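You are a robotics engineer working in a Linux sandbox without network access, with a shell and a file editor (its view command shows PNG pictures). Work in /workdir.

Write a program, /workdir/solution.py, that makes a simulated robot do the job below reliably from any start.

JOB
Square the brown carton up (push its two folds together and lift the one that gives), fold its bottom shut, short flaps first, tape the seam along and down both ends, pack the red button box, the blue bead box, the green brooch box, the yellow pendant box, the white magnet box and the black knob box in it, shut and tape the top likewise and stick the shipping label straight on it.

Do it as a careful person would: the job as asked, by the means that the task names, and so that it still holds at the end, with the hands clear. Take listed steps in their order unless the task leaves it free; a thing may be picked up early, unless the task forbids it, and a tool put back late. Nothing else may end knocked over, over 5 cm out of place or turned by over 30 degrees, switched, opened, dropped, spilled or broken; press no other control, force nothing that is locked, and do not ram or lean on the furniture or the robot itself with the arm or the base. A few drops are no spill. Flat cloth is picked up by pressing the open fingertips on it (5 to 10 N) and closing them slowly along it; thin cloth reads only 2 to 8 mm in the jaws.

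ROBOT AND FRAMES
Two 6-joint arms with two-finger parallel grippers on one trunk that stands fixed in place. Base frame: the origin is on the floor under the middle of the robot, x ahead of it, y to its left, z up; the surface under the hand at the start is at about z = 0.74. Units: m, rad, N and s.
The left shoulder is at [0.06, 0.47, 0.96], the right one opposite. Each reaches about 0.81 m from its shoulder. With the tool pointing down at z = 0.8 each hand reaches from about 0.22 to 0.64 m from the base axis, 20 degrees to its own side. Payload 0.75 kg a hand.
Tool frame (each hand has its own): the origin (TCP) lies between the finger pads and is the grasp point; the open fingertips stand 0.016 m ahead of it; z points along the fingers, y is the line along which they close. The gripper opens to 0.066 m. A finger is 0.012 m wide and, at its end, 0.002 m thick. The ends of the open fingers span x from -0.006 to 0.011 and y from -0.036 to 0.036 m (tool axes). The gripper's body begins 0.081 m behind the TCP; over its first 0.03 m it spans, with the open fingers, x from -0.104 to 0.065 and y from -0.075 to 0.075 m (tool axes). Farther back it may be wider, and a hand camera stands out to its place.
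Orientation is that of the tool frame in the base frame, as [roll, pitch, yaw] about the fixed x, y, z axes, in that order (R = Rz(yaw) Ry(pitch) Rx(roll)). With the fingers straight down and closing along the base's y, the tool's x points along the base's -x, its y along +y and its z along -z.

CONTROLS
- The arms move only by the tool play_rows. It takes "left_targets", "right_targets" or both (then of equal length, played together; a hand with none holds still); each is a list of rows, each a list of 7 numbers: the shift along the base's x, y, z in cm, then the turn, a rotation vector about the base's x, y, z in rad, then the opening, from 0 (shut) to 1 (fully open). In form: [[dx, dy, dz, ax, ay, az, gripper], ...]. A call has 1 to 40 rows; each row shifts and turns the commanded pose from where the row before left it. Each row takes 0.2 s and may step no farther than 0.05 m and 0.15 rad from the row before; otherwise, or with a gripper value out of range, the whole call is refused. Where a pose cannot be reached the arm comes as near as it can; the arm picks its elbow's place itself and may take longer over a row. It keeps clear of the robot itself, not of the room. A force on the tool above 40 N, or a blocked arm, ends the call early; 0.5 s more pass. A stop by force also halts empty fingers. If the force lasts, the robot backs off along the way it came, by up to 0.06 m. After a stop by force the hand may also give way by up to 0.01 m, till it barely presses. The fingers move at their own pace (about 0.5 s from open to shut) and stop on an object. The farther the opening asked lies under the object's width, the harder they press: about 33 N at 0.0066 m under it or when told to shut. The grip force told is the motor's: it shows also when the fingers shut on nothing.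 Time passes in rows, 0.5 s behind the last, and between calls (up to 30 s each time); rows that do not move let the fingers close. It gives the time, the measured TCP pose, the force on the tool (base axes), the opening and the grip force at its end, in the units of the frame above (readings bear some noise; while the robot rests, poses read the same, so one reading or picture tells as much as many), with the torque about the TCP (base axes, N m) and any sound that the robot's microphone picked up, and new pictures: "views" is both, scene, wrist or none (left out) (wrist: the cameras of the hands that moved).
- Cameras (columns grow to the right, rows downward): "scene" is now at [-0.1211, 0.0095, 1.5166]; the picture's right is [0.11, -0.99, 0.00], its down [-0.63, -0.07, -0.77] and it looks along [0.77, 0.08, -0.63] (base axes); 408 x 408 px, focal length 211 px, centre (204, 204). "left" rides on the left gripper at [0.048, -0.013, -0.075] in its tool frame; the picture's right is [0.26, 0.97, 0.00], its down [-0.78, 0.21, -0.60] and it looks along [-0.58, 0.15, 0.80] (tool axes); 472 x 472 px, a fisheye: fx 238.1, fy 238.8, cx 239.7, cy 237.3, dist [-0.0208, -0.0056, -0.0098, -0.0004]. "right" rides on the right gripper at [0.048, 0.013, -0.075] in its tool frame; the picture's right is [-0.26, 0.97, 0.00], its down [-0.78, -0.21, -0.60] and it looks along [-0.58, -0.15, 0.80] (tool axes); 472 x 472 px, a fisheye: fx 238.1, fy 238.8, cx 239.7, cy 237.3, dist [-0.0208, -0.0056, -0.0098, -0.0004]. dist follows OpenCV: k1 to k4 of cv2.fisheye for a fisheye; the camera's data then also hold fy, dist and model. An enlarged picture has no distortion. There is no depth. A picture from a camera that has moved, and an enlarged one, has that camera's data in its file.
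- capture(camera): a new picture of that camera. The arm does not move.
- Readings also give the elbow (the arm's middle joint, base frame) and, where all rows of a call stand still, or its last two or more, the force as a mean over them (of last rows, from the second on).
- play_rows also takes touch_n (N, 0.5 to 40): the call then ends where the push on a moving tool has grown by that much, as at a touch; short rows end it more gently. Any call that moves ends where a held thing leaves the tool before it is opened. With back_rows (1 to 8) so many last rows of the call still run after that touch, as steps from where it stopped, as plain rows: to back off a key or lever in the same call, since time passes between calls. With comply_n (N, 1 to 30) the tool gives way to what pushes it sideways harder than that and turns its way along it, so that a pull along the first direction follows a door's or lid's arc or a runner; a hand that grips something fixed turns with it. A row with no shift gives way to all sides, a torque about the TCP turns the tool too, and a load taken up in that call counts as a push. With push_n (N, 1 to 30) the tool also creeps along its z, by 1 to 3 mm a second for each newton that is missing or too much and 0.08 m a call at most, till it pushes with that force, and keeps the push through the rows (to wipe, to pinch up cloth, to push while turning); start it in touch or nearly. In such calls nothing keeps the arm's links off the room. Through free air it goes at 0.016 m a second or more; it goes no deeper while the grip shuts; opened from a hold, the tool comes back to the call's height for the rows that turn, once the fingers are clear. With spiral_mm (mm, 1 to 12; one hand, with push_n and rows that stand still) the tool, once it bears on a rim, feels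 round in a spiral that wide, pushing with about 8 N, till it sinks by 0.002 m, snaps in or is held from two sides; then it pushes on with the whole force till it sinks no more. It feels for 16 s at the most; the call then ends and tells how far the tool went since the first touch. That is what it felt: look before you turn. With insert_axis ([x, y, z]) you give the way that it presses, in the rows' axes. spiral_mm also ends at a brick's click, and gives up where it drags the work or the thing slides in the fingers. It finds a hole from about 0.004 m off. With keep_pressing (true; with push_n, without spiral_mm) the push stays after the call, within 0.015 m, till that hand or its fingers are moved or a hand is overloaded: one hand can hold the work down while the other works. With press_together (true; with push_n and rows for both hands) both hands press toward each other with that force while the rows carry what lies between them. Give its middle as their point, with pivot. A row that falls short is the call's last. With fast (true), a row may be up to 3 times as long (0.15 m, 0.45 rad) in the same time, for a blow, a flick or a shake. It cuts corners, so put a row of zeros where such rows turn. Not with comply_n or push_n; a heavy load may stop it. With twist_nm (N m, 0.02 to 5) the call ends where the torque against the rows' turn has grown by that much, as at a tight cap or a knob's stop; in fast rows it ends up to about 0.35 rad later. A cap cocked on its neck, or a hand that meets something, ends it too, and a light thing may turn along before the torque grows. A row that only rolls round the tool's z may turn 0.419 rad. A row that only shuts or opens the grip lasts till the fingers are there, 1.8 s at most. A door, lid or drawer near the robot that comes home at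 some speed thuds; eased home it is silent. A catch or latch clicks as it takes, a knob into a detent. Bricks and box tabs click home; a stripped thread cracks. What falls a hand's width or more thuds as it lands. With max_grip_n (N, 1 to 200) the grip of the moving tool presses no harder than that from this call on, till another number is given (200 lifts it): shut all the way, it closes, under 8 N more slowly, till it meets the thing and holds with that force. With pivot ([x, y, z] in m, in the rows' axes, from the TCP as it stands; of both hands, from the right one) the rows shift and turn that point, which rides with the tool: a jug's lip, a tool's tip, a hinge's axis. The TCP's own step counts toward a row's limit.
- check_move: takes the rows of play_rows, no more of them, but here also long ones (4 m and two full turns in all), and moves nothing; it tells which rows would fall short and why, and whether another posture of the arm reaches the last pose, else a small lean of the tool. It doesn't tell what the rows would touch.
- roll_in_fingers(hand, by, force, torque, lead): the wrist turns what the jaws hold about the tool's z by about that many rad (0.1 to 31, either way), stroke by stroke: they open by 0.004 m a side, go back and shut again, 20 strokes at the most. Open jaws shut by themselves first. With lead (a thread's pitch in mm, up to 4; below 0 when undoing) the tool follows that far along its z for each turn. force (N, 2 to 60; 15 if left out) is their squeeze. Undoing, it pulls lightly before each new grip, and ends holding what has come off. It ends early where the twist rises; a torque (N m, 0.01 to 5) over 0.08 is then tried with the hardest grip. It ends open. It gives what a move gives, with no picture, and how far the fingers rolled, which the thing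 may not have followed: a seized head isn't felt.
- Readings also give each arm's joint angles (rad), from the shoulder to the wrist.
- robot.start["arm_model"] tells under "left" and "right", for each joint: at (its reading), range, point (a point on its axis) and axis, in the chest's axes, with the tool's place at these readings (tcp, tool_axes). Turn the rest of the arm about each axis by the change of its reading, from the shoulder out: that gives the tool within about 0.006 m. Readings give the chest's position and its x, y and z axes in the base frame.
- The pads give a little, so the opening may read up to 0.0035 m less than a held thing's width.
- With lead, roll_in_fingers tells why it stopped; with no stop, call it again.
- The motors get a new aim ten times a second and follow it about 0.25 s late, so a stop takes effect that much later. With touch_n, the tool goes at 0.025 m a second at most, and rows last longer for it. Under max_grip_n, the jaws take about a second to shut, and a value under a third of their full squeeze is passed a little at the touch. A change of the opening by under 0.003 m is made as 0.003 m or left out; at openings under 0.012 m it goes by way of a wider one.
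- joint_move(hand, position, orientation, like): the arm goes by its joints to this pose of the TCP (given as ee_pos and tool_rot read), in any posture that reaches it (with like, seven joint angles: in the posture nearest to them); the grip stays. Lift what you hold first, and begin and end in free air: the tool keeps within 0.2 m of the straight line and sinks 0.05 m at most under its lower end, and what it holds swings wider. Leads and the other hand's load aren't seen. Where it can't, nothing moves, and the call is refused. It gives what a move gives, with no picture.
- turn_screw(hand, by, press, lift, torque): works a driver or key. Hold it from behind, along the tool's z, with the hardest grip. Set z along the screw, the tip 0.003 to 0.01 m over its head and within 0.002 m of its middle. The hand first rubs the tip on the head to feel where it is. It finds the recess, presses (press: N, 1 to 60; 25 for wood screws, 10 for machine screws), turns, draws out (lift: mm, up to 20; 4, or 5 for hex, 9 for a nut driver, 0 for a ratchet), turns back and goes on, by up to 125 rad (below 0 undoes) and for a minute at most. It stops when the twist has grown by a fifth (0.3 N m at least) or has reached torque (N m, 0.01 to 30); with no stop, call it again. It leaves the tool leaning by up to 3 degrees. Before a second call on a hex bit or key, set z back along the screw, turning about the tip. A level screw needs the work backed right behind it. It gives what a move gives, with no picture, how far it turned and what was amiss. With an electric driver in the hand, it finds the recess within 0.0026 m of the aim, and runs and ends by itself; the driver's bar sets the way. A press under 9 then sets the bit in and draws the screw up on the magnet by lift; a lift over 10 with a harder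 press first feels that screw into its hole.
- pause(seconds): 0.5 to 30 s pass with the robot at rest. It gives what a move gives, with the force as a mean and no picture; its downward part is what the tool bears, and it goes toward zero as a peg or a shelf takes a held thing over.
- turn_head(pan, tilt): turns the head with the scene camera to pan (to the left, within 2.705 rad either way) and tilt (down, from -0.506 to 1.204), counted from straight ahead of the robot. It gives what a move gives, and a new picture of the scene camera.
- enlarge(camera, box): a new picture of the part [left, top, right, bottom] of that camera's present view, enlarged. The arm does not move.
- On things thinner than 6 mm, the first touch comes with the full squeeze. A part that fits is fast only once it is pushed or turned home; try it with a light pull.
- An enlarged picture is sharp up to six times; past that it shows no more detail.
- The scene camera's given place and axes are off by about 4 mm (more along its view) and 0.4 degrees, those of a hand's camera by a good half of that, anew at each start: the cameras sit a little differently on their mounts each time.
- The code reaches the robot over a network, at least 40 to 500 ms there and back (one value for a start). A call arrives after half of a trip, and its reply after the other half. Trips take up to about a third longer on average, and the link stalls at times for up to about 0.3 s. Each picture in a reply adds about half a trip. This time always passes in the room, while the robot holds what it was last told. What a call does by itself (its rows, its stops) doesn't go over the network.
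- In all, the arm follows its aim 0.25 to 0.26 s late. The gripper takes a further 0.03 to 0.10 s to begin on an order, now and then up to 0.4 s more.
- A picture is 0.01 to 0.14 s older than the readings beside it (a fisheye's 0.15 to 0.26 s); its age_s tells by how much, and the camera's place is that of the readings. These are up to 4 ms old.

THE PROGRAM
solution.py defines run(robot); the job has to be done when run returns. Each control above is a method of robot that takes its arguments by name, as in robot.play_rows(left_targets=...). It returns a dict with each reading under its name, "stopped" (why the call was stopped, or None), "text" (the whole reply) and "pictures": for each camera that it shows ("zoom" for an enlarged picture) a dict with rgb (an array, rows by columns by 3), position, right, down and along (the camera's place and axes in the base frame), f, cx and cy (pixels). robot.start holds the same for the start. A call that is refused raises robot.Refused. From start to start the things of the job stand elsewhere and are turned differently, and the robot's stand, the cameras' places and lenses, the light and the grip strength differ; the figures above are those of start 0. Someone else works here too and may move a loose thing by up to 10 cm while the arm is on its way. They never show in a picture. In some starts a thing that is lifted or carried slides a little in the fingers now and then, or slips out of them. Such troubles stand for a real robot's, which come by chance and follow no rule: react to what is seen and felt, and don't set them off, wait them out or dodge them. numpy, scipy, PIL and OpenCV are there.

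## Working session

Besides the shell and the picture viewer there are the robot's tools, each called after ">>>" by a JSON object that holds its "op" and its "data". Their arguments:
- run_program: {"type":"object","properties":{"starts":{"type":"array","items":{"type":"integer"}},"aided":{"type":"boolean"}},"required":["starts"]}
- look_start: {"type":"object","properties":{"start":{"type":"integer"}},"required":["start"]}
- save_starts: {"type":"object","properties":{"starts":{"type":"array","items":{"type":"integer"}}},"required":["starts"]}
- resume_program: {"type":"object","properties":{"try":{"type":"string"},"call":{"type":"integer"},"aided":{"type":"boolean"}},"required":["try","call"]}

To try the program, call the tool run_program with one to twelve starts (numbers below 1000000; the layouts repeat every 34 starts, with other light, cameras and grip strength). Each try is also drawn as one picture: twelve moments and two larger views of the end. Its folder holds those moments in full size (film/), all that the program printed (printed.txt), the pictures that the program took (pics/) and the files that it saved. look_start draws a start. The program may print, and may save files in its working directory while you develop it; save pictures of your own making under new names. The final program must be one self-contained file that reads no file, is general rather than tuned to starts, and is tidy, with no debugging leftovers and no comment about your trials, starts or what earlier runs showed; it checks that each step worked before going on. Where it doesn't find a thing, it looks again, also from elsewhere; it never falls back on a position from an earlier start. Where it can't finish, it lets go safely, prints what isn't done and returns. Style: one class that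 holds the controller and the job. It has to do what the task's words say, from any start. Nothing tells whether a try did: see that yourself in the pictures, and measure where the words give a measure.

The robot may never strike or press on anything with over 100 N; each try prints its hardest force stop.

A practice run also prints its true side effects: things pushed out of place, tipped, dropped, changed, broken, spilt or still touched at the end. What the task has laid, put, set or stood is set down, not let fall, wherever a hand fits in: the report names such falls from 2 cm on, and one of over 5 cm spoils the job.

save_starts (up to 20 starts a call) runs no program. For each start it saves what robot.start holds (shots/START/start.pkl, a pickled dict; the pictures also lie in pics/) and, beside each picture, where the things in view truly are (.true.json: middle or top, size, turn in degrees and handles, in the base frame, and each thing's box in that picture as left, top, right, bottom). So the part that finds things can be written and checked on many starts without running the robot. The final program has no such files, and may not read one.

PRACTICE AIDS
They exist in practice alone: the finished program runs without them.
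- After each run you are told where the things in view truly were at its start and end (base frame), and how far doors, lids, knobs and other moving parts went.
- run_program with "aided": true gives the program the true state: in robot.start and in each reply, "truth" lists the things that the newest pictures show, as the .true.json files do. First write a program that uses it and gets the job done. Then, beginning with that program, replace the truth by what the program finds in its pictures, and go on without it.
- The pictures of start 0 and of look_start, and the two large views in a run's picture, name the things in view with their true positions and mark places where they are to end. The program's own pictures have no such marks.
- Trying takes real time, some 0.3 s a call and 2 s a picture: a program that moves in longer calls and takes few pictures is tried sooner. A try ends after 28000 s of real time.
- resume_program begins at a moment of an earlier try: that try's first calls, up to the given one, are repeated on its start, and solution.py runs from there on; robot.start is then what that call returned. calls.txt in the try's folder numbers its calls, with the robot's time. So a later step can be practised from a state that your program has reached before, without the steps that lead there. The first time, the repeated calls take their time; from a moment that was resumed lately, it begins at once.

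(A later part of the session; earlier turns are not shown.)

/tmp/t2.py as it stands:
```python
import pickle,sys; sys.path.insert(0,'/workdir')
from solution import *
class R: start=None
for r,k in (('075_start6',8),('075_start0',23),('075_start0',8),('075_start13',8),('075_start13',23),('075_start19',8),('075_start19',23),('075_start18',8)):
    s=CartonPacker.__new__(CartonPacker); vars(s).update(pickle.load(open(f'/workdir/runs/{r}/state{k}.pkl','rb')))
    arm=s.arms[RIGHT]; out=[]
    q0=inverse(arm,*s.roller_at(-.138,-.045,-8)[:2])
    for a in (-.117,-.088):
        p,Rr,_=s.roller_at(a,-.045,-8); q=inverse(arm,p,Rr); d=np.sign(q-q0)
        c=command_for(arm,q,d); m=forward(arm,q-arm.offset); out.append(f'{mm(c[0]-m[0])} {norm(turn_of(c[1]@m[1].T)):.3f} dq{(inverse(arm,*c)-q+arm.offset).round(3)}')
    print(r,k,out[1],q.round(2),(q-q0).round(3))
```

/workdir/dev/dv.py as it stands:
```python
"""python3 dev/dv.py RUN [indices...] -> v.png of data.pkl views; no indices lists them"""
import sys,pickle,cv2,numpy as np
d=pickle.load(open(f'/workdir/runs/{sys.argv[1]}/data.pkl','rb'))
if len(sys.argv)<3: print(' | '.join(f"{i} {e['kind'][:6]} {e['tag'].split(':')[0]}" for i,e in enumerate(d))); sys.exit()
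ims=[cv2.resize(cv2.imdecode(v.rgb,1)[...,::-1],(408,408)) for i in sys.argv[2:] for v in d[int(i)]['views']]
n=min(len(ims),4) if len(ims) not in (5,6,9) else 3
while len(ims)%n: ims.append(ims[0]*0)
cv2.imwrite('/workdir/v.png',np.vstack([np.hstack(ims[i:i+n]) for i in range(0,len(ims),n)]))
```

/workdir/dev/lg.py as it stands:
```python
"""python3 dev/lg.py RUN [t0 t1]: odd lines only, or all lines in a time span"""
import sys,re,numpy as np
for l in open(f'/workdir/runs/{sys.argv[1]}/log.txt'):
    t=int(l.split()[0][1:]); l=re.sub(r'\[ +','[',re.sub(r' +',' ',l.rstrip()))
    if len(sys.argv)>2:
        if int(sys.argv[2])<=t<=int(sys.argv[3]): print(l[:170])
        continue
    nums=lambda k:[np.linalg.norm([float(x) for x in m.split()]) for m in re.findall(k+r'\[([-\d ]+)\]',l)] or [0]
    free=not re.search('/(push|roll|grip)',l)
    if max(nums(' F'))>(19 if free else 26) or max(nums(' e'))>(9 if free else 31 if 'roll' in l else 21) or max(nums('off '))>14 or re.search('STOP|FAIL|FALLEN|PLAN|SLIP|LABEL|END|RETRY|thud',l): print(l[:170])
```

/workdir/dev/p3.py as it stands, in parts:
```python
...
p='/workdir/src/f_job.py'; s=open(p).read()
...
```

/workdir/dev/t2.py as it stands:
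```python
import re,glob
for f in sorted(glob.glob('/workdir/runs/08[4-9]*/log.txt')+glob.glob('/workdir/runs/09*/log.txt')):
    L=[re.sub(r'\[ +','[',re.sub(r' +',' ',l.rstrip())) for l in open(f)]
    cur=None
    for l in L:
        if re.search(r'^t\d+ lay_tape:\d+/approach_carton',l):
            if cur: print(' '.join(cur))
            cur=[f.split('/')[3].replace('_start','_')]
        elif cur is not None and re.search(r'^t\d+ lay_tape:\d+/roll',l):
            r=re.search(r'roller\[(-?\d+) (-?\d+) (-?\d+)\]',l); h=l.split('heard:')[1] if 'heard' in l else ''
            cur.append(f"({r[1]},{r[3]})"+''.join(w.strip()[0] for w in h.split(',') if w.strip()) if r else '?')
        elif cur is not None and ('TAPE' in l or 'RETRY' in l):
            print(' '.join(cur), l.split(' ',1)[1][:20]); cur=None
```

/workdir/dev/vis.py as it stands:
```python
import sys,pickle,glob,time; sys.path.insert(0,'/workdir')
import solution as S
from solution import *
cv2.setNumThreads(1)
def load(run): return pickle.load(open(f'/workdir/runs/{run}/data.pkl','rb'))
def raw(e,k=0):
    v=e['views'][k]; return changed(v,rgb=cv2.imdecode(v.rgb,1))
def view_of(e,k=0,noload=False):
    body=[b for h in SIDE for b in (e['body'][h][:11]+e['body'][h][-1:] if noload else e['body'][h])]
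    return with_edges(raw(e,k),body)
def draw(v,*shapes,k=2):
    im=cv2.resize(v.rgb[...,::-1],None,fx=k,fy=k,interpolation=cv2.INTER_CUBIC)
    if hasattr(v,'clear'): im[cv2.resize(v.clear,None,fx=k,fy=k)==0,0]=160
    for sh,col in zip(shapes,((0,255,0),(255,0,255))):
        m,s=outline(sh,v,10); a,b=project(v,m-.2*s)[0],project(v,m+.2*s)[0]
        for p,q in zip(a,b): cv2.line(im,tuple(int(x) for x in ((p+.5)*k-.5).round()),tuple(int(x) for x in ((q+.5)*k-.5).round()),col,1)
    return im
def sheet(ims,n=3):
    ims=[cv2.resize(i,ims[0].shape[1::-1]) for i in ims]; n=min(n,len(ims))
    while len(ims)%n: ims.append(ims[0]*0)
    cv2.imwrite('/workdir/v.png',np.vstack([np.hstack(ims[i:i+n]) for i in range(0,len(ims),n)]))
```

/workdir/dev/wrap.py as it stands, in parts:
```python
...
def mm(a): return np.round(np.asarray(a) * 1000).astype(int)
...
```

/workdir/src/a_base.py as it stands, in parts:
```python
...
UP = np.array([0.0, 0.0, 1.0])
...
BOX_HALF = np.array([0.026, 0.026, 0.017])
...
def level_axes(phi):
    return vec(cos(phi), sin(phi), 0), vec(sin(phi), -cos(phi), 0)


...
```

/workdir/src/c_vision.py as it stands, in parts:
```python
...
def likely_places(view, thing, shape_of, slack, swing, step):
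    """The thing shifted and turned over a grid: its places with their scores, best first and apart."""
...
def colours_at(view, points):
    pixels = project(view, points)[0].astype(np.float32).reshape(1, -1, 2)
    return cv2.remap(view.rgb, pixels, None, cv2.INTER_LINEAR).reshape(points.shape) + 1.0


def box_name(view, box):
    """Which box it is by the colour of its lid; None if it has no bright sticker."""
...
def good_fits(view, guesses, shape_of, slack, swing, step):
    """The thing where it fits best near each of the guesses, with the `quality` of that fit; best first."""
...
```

```bash
cd /workdir && python3 dev/t2.py | grep ^087; for r in 41 45; do grep -h "HELD\|TAPE\|settle_gun.*push" runs/087_start$r/log.txt | sed -E 's/ +/ /g' | cut -c1-90 | tr '\n' ';'; echo; done; python3 dev/lg.py 087_start49 95 135 | cut -c1-170; python3 dev/dv.py 087_start41; python3 dev/dv.py 087_start45
```

```text
087_36 (-111,-33)r (-92,28)r (-6,-2)rrrr (76,1)rrr (104,-34)r (104,-52) RETRY the held thing
087_40 (-111,-34)rr (-91,28)r (-5,3)rrrr (85,3)rrr (107,-34)rr (106,-52) TAPE True
087_40 (-112,-33)r (-92,23)r (-7,6)rrr (99,1)rrr RETRY the held thing
087_41 (-106,-32) (-91,28) (-9,-1)rrrr (76,1)rrr (100,-34)r (99,-52) RETRY the tape does 
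087_41 (-107,-33) (-93,25) (-7,-2)rrrr (84,-4)rr (98,-34) (96,-51) RETRY the tape does 
087_41 (-105,-33) (-93,30) (-8,2)rrrr (78,4)rrr (97,-35) (96,-52) RETRY the tape does 
087_41 (-103,-35) (-90,19) (-10,-2)rrrr (74,0)rr (97,-34)r (97,-52) RETRY the tape does 
087_45 (-105,-30) (-94,30) (-5,-6)rrrr (71,-4)rr (97,-31) (97,-49) RETRY the tape does 
087_45 (-102,-28) (-95,31) (-5,-6)rrrr (81,-9)rr (97,-35) (96,-52) RETRY the tape does 
087_46 (-108,-35)rr (-91,28)r (-6,3)rrrr (83,5)rrr (102,-35)r (102,-51) TAPE True
087_51 (-111,-36)r (-91,25)r (-6,4)rrrr (83,5)rrr (104,-39)rr (103,-52) TAPE True
087_52 (-110,-33)r (-93,25)r (-6,1)rrrr (81,2)rrr (103,-36)r (101,-54) TAPE True
t355 HELD [ 36 -17 24] beta 47.9;t366 settle_gun:1505/push l[ 438 -10 1095] e[4 4 5] F[-7 9 -2] w0.0;t372 HELD [ 38 -17 12] beta 29.1;t377 HELD [ 38 -17 12] beta 29.0;t422 HELD [ 39 -17 13] beta 32.6;t476 HELD [ 38 -17 20] beta 40.2;t488 settle_gun:1505/push l[ 440 -11 1094] e[6 3 4] F[-6 9 -4] w0.0;t494 HELD [ 40 -17 15] beta 29.5;t499 HELD [ 40 -17 15] beta 29.5;t545 HELD [ 41 -17 18] beta 32.4;t597 HELD [ 43 -17 24] beta 41.3;t608 settle_gun:1505/push l[ 440 -9 1091] e[6 4 1] F[-1 6 -1] w0.0;t615 HELD [ 51 -17 20] beta 30.4;t620 HELD [ 51 -17 18] beta 29.5;t666 HELD [ 54 -17 21] beta 30.5;t718 HELD [ 55 -17 31] beta 38.9;t729 settle_gun:1505/push l[ 438 -10 1090] e[5 4 0] F[-6 8 -3] w0.0;t735 HELD [ 58 -17 24] beta 31.3;t740 HELD [ 58 -17 25] beta 30.7;
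t285 HELD [ 38 -17 24] beta 49.3;t295 settle_gun:1505/push l[ 439 -12 1092] e[5 1 2] F[2 2 1] w0.0;t301 HELD [ 41 -17 11] beta 28.1;t307 HELD [ 41 -17 11] beta 27.9;t353 HELD [ 42 -17 15] beta 33.9;t403 HELD [ 46 -17 24] beta 42.7;t413 settle_gun:1505/push l[ 440 -11 1091] e[7 3 1] F[-5 6 -3] w0.0;t420 HELD [ 48 -17 14] beta 29.9;t425 HELD [ 48 -17 14] beta 29.6;t472 HELD [ 48 -17 23] beta 42.9;
t95 park:956/wait_at l[221 560 1031] e[1 0 1] F[-4 -1 -3] r[220 -560 1030] e[0 0 0] F[-1 -1 1]
t95 AGAIN white magnet box 1
t95 LOOK white magnet box [655 162 769] 2 q0.13 err [281 -418 0]
t95 LOOK black knob box [476 582 769] 2 q0.23 err [8 2 0]
t95 LOOK tape gun [487 -229 781] 1 q0.26 err [9 -1 0]
t95 LOOK shipping label [489 -376 827] 1 q0.35 err [10 -1 0]
t95 LOOK survey:1121/seek_carton lyi [409 123] phi76 th2 f[0 0 0 0] q0.26 off [-31 103]
t95 == 2 square_up real 275
t119 slide_flat:1142/approach_carton l[438 235 835] e[1 1 1] F[-6 4 2] w52.9 r[379 12 833] e[-1 0 -1] F[-5 -8 0] w52.9
t119 LOOK slide_flat:1142/approach_carton lyi [409 123] phi76 th2 f[0 0 0 0] q0.25 off [0 0] err[7 1] -0 0 lyi tf[0 0 0 0] tilt[1 1 1]
t121 slide_flat:1143/arrive l[435 235 793] e[-3 0 -1] F[0 0 2] w52.9 r[379 12 793] e[-1 0 -1] F[1 2 2] w52.9
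t122 slide_flat:1143/arrive l[438 234 793] e[1 0 -1] F[-6 2 0] w52.9
t128 slide_flat:1144/push_both l[408 80 771] e[9 6 10] F[-3 12 12] w52.5 r[407 -151 771] e[3 5 10] F[4 7 0] w52.9
t129 slide_flat:1145/move l[404 86 836] e[2 -1 2] F[0 0 -4] w52.9 r[405 -144 838] e[3 0 4] F[-1 -1 -3] w52.9
t129 LOOK slide_flat:1146/find_carton lyi [401 16] phi90 th2 f[0 0 0 0] q0.23 off [-1 44] err[7 1] -0 0 lyi tf[0 0 0 0] tilt[1 0 1]
t131 slide_flat:1142/approach_carton l[401 132 833] e[-1 1 -1] F[6 -7 -2] w52.9 r[401 -99 833] e[-1 1 -1] F[-6 -6 1] w52.9
t131 LOOK slide_flat:1142/approach_carton lyi [401 15] phi90 th2 f[0 0 0 0] q0.23 off [0 -1] err[7 0] -0 0 lyi tf[0 0 0 0] tilt[1 0 1]
t132 slide_flat:1143/arrive l[401 131 794] e[-1 1 0] F[1 -1 3] w52.9 r[402 -101 793] e[0 -1 -1] F[1 1 3] w52.9
t135 slide_flat:1144/push_both l[411 87 770] e[9 4 9] F[-5 14 13] w52.9 r[403 -139 771] e[1 8 10] F[5 8 1] w52.9
0 red bu sought | 1 blue b sought | 2 green  sought | 3 yellow sought | 4 white  sought | 5 black  sought | 6 tape g sought | 7 shippi sought | 8 carton survey | 9 carton slide_flat | 10 carton slide_flat | 11 carton slide_flat | 12 carton slide_flat | 13 carton crack_open | 14 carton crack_open | 15 carton square_up | 16 carton slide_flat | 17 carton slide_flat | 18 carton crack_open | 19 carton crack_open | 20 carton square_up | 21 carton crack_open | 22 carton crack_open | 23 carton square_up | 24 carton stand_up | 25 carton stand_up | 26 carton crease_left_flap | 27 carton fold_flaps | 28 carton shift_carton | 29 carton shift_carton | 30 carton shut_end | 31 carton shut_end | 32 tape g fetch_gun | 33 held find_held_gun | 34 held find_held_gun | 35 carton lay_tape | 36 held find_held_gun | 37 held find_held_gun | 38 carton lay_tape | 39 carton lay_tape | 40 fail free_hands | 41 carton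 attempt | 42 held find_held_gun | 43 held find_held_gun | 44 carton lay_tape | 45 held find_held_gun | 46 held find_held_gun | 47 carton lay_tape | 48 carton lay_tape | 49 fail free_hands | 50 carton attempt | 51 held find_held_gun | 52 held find_held_gun | 53 carton lay_tape | 54 held find_held_gun | 55 held find_held_gun | 56 carton lay_tape | 57 carton lay_tape | 58 fail free_hands | 59 carton attempt | 60 held find_held_gun | 61 held find_held_gun | 62 carton lay_tape | 63 held find_held_gun | 64 held find_held_gun | 65 carton lay_tape | 66 carton lay_tape | 67 fail free_hands
0 red bu sought | 1 blue b sought | 2 green  sought | 3 yellow sought | 4 white  sought | 5 black  sought | 6 tape g sought | 7 shippi sought | 8 carton survey | 9 carton slide_flat | 10 carton slide_flat | 11 carton crack_open | 12 carton crack_open | 13 carton square_up | 14 carton stand_up | 15 carton stand_up | 16 carton crease_left_flap | 17 carton fold_flaps | 18 carton shift_carton | 19 carton shift_carton | 20 carton shut_end | 21 carton shut_end | 22 tape g fetch_gun | 23 held find_held_gun | 24 held find_held_gun | 25 carton lay_tape | 26 held find_held_gun | 27 held find_held_gun | 28 carton lay_tape | 29 carton lay_tape | 30 fail free_hands | 31 carton attempt | 32 held find_held_gun | 33 held find_held_gun | 34 carton lay_tape | 35 held find_held_gun | 36 held find_held_gun | 37 carton lay_tape | 38 carton lay_tape | 39 fail free_hands | 40 carton attempt | 41 held find_held_gun | 42 fail free_hands | 43 carton attempt | 44 held find_held_gun | 45 fail free_hands
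```

```bash
cd /workdir && for r in 41 45 36 46; do echo "# $r"; grep -h "lay_tape:[0-9]*/roll\|LOOK lay_tape" runs/087_start$r/log.txt | head -9 | sed -E 's/ +/ /g; s/lay_tape:[0-9]*.//; s/f\[[^]]*\]//g' | cut -c1-120; done; grep -h "LOOK slide_flat.*find_carton\|LOOK crack.*find_carton" runs/087_start49/log.txt | head -8 | sed -E 's/ +/ /g' | cut -c1-110; python3 dev/lg.py 087_start49 136 150 | cut -c1-150
```

```text
# 41
t375 LOOK approach_carton inv [390 0] phi150 th92  q0.23 off [0 0] err[4 0] -0 2 inv t tilt[1 1 1]
t393 roll r[ 529 -73 1059] e[ 8 -7 2] F[ 4 -2 -9] w22.8 roller[-106 0 -32] q5 0.60
t396 roll r[ 524 -68 1117] e[ 1 -1 6] F[-1 0 -9] w22.0 roller[-91 1 28] q5 0.72
t402 roll r[ 462 -40 1082] e[ 0 -2 16] F[9 4 2] w24.0 roller[-9 -1 -1] q5 0.52 heard: rip, rip, rip, rip
t415 roll r[ 372 12 1091] e[ 2 -3 18] F[5 4 2] w24.0 roller[76 1 1] q5 0.28 heard: rip, rip, rip
t422 LOOK find_carton inv [390 0] phi150 th92  q0.22 off [0 0] err[4 0] 0 2 inv t tilt[1 1 0]
t436 roll r[ 192 125 1007] e[-8 4 -1] F[-4 3 0] w24.0 roller[100 3 -34] q5 0.99 heard: rip
t437 roll r[194 124 992] e[-7 4 0] F[-5 5 0] w24.0 roller[ 99 3 -52] q5 0.98
t450 LOOK find_carton inv [391 0] phi150 th92  q0.18 off [1 0] err[3 1] 1 2 inv t tilt[1 1 0]
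# 45
t305 LOOK approach_carton inv [396 6] phi152 th90  q0.25 off [0 0] err[-2 1] -0 2 inv t tilt[1 0 1]
t324 roll r[ 538 -61 1063] e[ 8 -6 4] F[ 4 0 -9] w22.9 roller[-105 0 -30] q5 0.61
t326 roll r[ 533 -58 1122] e[ 1 -2 9] F[ 0 -1 -9] w22.0 roller[-94 3 30] q5 0.71
t332 roll r[ 468 -28 1080] e[-2 0 11] F[8 5 2] w24.8 roller[-5 -1 -6] q5 0.51 heard: rip, rip, rip, rip
t345 roll r[ 381 18 1090] e[-1 -1 14] F[7 6 3] w24.8 roller[71 -2 -4] q5 0.30 heard: rip, rip
t353 LOOK find_carton inv [397 9] phi150 th90  q0.23 off [1 2] err[-1 0] -0 1 inv t tilt[1 1 0]
t366 roll r[ 199 135 1011] e[-6 2 2] F[-4 2 -1] w24.5 roller[ 97 2 -31] q5 1.03
t367 roll r[201 134 995] e[-6 2 2] F[-5 3 0] w24.8 roller[ 97 2 -49] q5 1.01
t379 LOOK find_carton inv [398 5] phi151 th90  q0.21 off [ 1 -4] err[-1 0] -0 1 inv t tilt[1 0 0]
# 36
t501 LOOK approach_carton inv [395 8] phi152 th90  q0.25 off [0 0] err[ 3 -5] -1 1 inv t tilt[1 1 1]
t519 roll r[ 539 -61 1058] e[ 9 -9 2] F[ 4 -2 -9] w22.4 roller[-111 -3 -33] q5 0.63 heard: rip
t522 roll r[ 532 -55 1116] e[ 0 -1 6] F[-3 -1 -8] w21.8 roller[-92 0 28] q5 0.75 heard: rip
t528 roll r[ 468 -28 1080] e[-1 -2 15] F[9 4 2] w23.9 roller[-6 -2 -2] q5 0.55 heard: rip, rip, rip, rip
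t542 roll r[ 376 21 1091] e[ 0 -2 18] F[8 7 5] w23.9 roller[76 0 1] q5 0.31 heard: rip, rip, rip
t551 LOOK find_carton inv [398 8] phi152 th90  q0.22 off [3 1] err[ 4 -5] -1 1 inv t tilt[1 1 0]
t564 roll r[ 192 126 1008] e[-12 3 1] F[-6 4 -1] w23.5 roller[104 1 -34] q5 0.93 heard: rip
t566 roll r[194 126 992] e[-11 4 0] F[-5 5 -1] w23.5 roller[104 1 -52] q5 0.92
# 46
t333 LOOK approach_carton inv [410 5] phi151 th88  q0.25 off [0 0] err[ 5 -3] -0 -0 inv t tilt[1 0 1]
t352 roll r[ 550 -68 1056] e[ 7 -9 0] F[ 2 -3 -9] w22.7 roller[-108 -4 -35] q5 0.65 heard: rip, rip
t354 roll r[ 544 -61 1116] e[-1 -2 6] F[-6 -4 -9] w22.0 roller[-91 0 28] q5 0.76 heard: rip
t360 roll r[ 480 -32 1086] e[-2 0 20] F[8 5 2] w23.4 roller[-6 0 3] q5 0.57 heard: rip, rip, rip, rip
t374 roll r[ 383 21 1096] e[-1 -2 23] F[7 6 5] w23.1 roller[83 1 5] q5 0.33 heard: rip, rip, rip
t382 LOOK find_carton inv [413 5] phi150 th88  q0.22 off [2 0] err[ 7 -4] -1 -0 inv t tilt[1 1 0]
t396 roll r[ 210 127 1008] e[-10 3 0] F[-4 -1 -2] w23.4 roller[102 1 -35] q5 0.89 heard: rip
t398 roll r[212 127 994] e[-10 3 2] F[-5 5 -1] w23.4 roller[102 1 -51] q5 0.88
t410 LOOK find_carton inv [412 4] phi151 th88  q0.23 off [-1 -1] err[ 5 -3] -0 -0 inv t tilt[1 0 0]
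t129 LOOK slide_flat:1146/find_carton lyi [401 16] phi90 th2 f[0 0 0 0] q0.23 off [-1 44] err[7 1] -0 0 lyi tf
t137 LOOK slide_flat:1146/find_carton lyi [401 14] phi91 th2 f[0 0 0 0] q0.23 off [-1 43] err[7 0] 0 0 lyi tf[
t145 LOOK slide_flat:1146/find_carton lyi [401 14] phi91 th2 f[0 0 0 0] q0.24 off [-2 43] err[7 1] 0 0 lyi tf[
t152 LOOK slide_flat:1146/find_carton lyi [400 13] phi92 th2 f[0 0 0 0] q0.24 off [-2 42] err[7 0] 0 0 lyi tf[
t159 LOOK slide_flat:1146/find_carton lyi [399 14] phi92 th2 f[0 0 0 0] q0.24 off [-3 42] err[7 1] 0 0 lyi tf[
t167 LOOK slide_flat:1146/find_carton lyi [401 12] phi92 th2 f[0 0 0 0] q0.23 off [-2 41] err[7 0] 0 0 lyi tf[
t174 LOOK slide_flat:1146/find_carton lyi [401 12] phi92 th2 f[0 0 0 0] q0.24 off [-2 41] err[7 0] -0 0 lyi tf
t183 LOOK slide_flat:1146/find_carton lyi [401 11] phi92 th2 f[0 0 0 0] q0.24 off [-1 40] err[8 0] 0 0 lyi tf[
t137 slide_flat:1145/move l[403 86 836] e[1 -1 2] F[0 0 -4] w52.9 r[403 -142 837] e[1 2 2] F[1 -1 -4] w52.9
t137 LOOK slide_flat:1146/find_carton lyi [401 14] phi91 th2 f[0 0 0 0] q0.23 off [-1 43] err[7 0] 0 0 lyi tf[0 0 0 0] tilt[1 0 1]
t138 slide_flat:1142/approach_carton l[400 129 833] e[0 -1 -1] F[6 -6 -3] w52.9 r[402 -102 832] e[-1 -1 -3] F[-6 -6 0] w52.9
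t138 LOOK slide_flat:1142/approach_carton lyi [401 14] phi91 th2 f[0 0 0 0] q0.24 off [-1 0] err[6 0] 0 0 lyi tf[0 0 0 0] tilt[1 0 1]
t140 slide_flat:1143/arrive l[398 131 793] e[-1 2 -1] F[1 -1 3] w52.9 r[401 -100 794] e[-1 0 0] F[1 0 3] w52.9
t140 slide_flat:1143/arrive l[400 128 794] e[1 -1 0] F[-4 4 4] w52.9
t144 slide_flat:1144/push_both l[411 88 770] e[8 5 9] F[-4 13 14] w52.9 r[405 -140 771] e[3 7 10] F[5 8 2] w53.3
t145 slide_flat:1145/move l[404 86 837] e[1 0 3] F[0 0 -3] w52.9 r[406 -143 837] e[3 1 3] F[0 0 -4] w52.9
t145 LOOK slide_flat:1146/find_carton lyi [401 14] phi91 th2 f[0 0 0 0] q0.24 off [-2 43] err[7 1] 0 0 lyi tf[0 0 0 0] tilt[1 1 1]
t146 slide_flat:1142/approach_carton l[397 130 833] e[-2 1 -2] F[6 -5 -2] w52.9 r[401 -102 832] e[-2 -1 -2] F[-6 -5 1] w52.9
t146 LOOK slide_flat:1142/approach_carton lyi [401 14] phi91 th2 f[0 0 0 0] q0.23 off [0 -1] err[7 0] -0 0 lyi tf[0 0 0 0] tilt[1 1 1]
t148 slide_flat:1143/arrive l[399 130 793] e[0 1 -1] F[0 -1 4] w52.9 r[401 -100 793] e[-1 1 -1] F[2 1 3] w52.9
```

```bash
cd /workdir/dev && cat > t1.py <<'E'
from vis import *
ims=[]
for run,ii in (('087_start41',(39,66)),('087_start45',(29,38,41)),('087_start49',(4,5,13))):
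    d=load(run)
    for i in ii: ims.append(cv2.resize(raw(d[i]).rgb[...,::-1],(450,450)))
sheet(ims,4)
E
python3 t1.py
```

```text
(no output)
```

View /workdir/v.png

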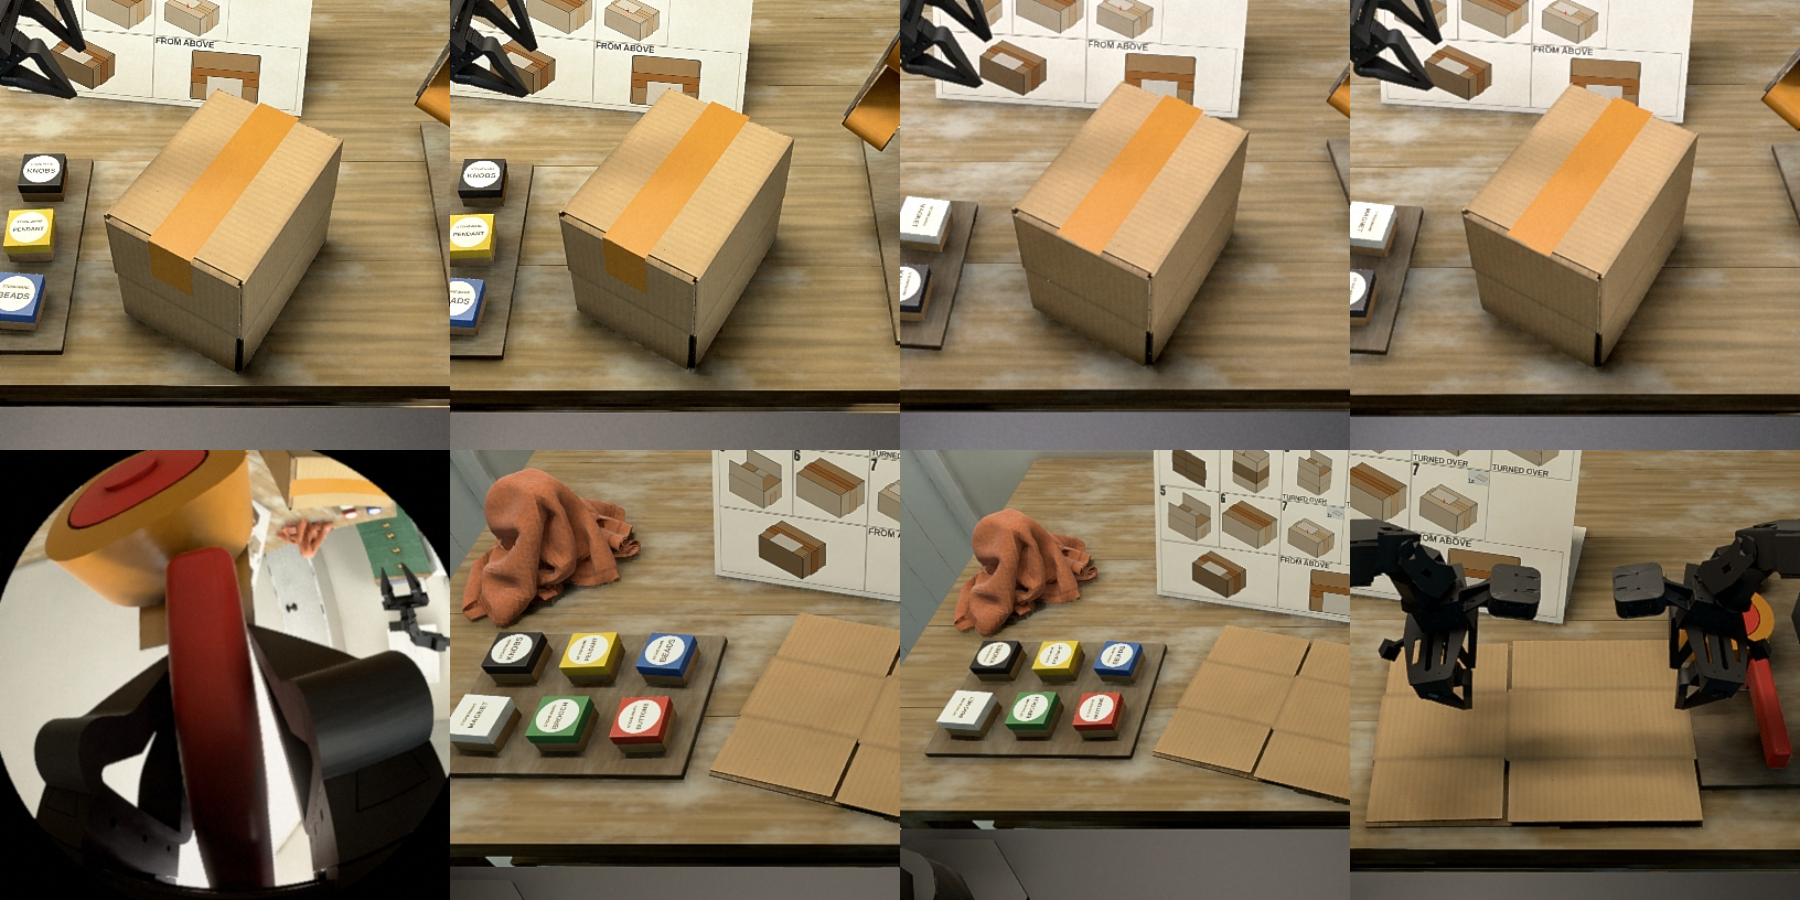

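```bash
cd /workdir/dev && cat > t1.py <<'E'
from vis import *
d=load('087_start49')
for i in (4,5):
    e=d[i]; v=view_of(e); th=e['prior']
    places=list(islice(likely_places(v,th,loose_shape,e['slack'],45,.005),16))
    print([(S.mm(p.centre[:2]).tolist(),round(float(s),2)) for s,p in places])
    for f in good_fits(v,[p for _,p in places],loose_shape,.009,15,.002):
        top=f.centre+BOX_HALF[2]*UP; spokes=np.array([level_axes(f.phi+a)[0] for a in range(45,405,15)])
        lid=np.median([colours_at(v,top+r*spokes[::6]) for r in (.027,.029,.031)],(0,1)); white=np.percentile(colours_at(v,top+.018*spokes),70,0)
        print(S.mm(f.centre),round(f.quality,2),box_name(v,f),lid,white,np.median(v.rgb.min(2)))
E
python3 t1.py; cd ..; python3 - <<'E'
import json,glob,numpy as np
P=[]
for f in glob.glob('shots/*/pics/000_scene.true.json'):
    for t in json.load(open(f))['things']:
        if t['name'].endswith(' box'): P.append(t['centre'])
P=np.array(P); print(P.min(0),P.max(0),len(P))
E
```

```text
[([475, 580], 0.3), ([645, 305], 0.3), ([625, 260], 0.28), ([380, 490], 0.28), ([380, 400], 0.27), ([475, 490], 0.27), ([475, 400], 0.27), ([650, 265], 0.26), ([625, 280], 0.25), ([605, 315], 0.25), ([385, 580], 0.24), ([310, 195], 0.23), ([640, 410], 0.23), ([430, 580], 0.23), ([375, 560], 0.23), ([650, 505], 0.22)]
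[476 582 769] 0.23 black knob box [66.5 61.5 54. ] [233.  236.  220.1] 88.0
[382 493 769] 0.22 green brooch box [101.  149.   89.5] [233. 235. 219.] 88.0
[382 403 769] 0.21 red button box [201.5  90.   68. ] [234. 235. 219.] 88.0
[474 492 769] 0.21 yellow pendant box [228.5 201.   72. ] [235.  236.  217.1] 88.0
[476 402 769] 0.21 blue bead box [ 80.5 114.  158. ] [233. 235. 220.] 88.0
[([475, 580], 0.28), ([680, 310], 0.26), ([380, 400], 0.26), ([380, 490], 0.26), ([475, 490], 0.26), ([475, 400], 0.26), ([655, 160], 0.25), ([635, 110], 0.25), ([650, 305], 0.24), ([690, 165], 0.24), ([625, 270], 0.24), ([715, 195], 0.24), ([670, 285], 0.24), ([705, 430], 0.23), ([655, 270], 0.23), ([385, 585], 0.23)]
[477 582 769] 0.22 black knob box [65.5 60.5 54.5] [235. 236. 221.] 89.0
[382 403 769] 0.21 red button box [200.   90.5  67. ] [236.  234.1 220. ] 89.0
[382 493 769] 0.21 green brooch box [103.  148.5  91.5] [233. 236. 220.] 89.0
[476 402 769] 0.21 blue bead box [ 82.  114.  158.5] [234.  236.  223.2] 89.0
[476 492 769] 0.2 yellow pendant box [228. 201.  74.] [234.1 235.  217. ] 89.0
[383 583 769] 0.16 white magnet box [232.5 232.5 221. ] [233.  234.1 216.1] 89.0
[634 109 769] 0.13 None [118.   83.5  48. ] [127.  98.  61.] 89.0
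[656 162 769] 0.13 white magnet box [196. 191. 170.] [199. 194. 173.] 89.0
[0.294 0.208 0.769] [0.583 0.58  0.769] 120
```

```bash
cd /workdir && ls && wc -l src/*.py && cat mk.sh
```

```text
__pycache__
dev
lv.sh
mk.sh
pics
runs
shots
solution.py
src
start0
stats0.py
v.png
   310 src/a_base.py
   155 src/b_calib.py
   280 src/c_vision.py
   255 src/d_ctl.py
   131 src/e_look.py
   802 src/f_job.py
     4 src/z_tail.py
  1937 total
#!/bin/bash
# ./mk.sh "LAST=3; RESUME='066_start4'; FIRST=2"   -> dev build ; ./mk.sh final -> real program
cd /workdir
if [ "$1" = final ]; then cat src/*.py > solution.py; else cat src/*.py dev/wrap.py > solution.py; echo "$1" >> solution.py; shift; for f in "$@"; do cat $f >> solution.py; done; fi
python3 -m py_compile solution.py
```

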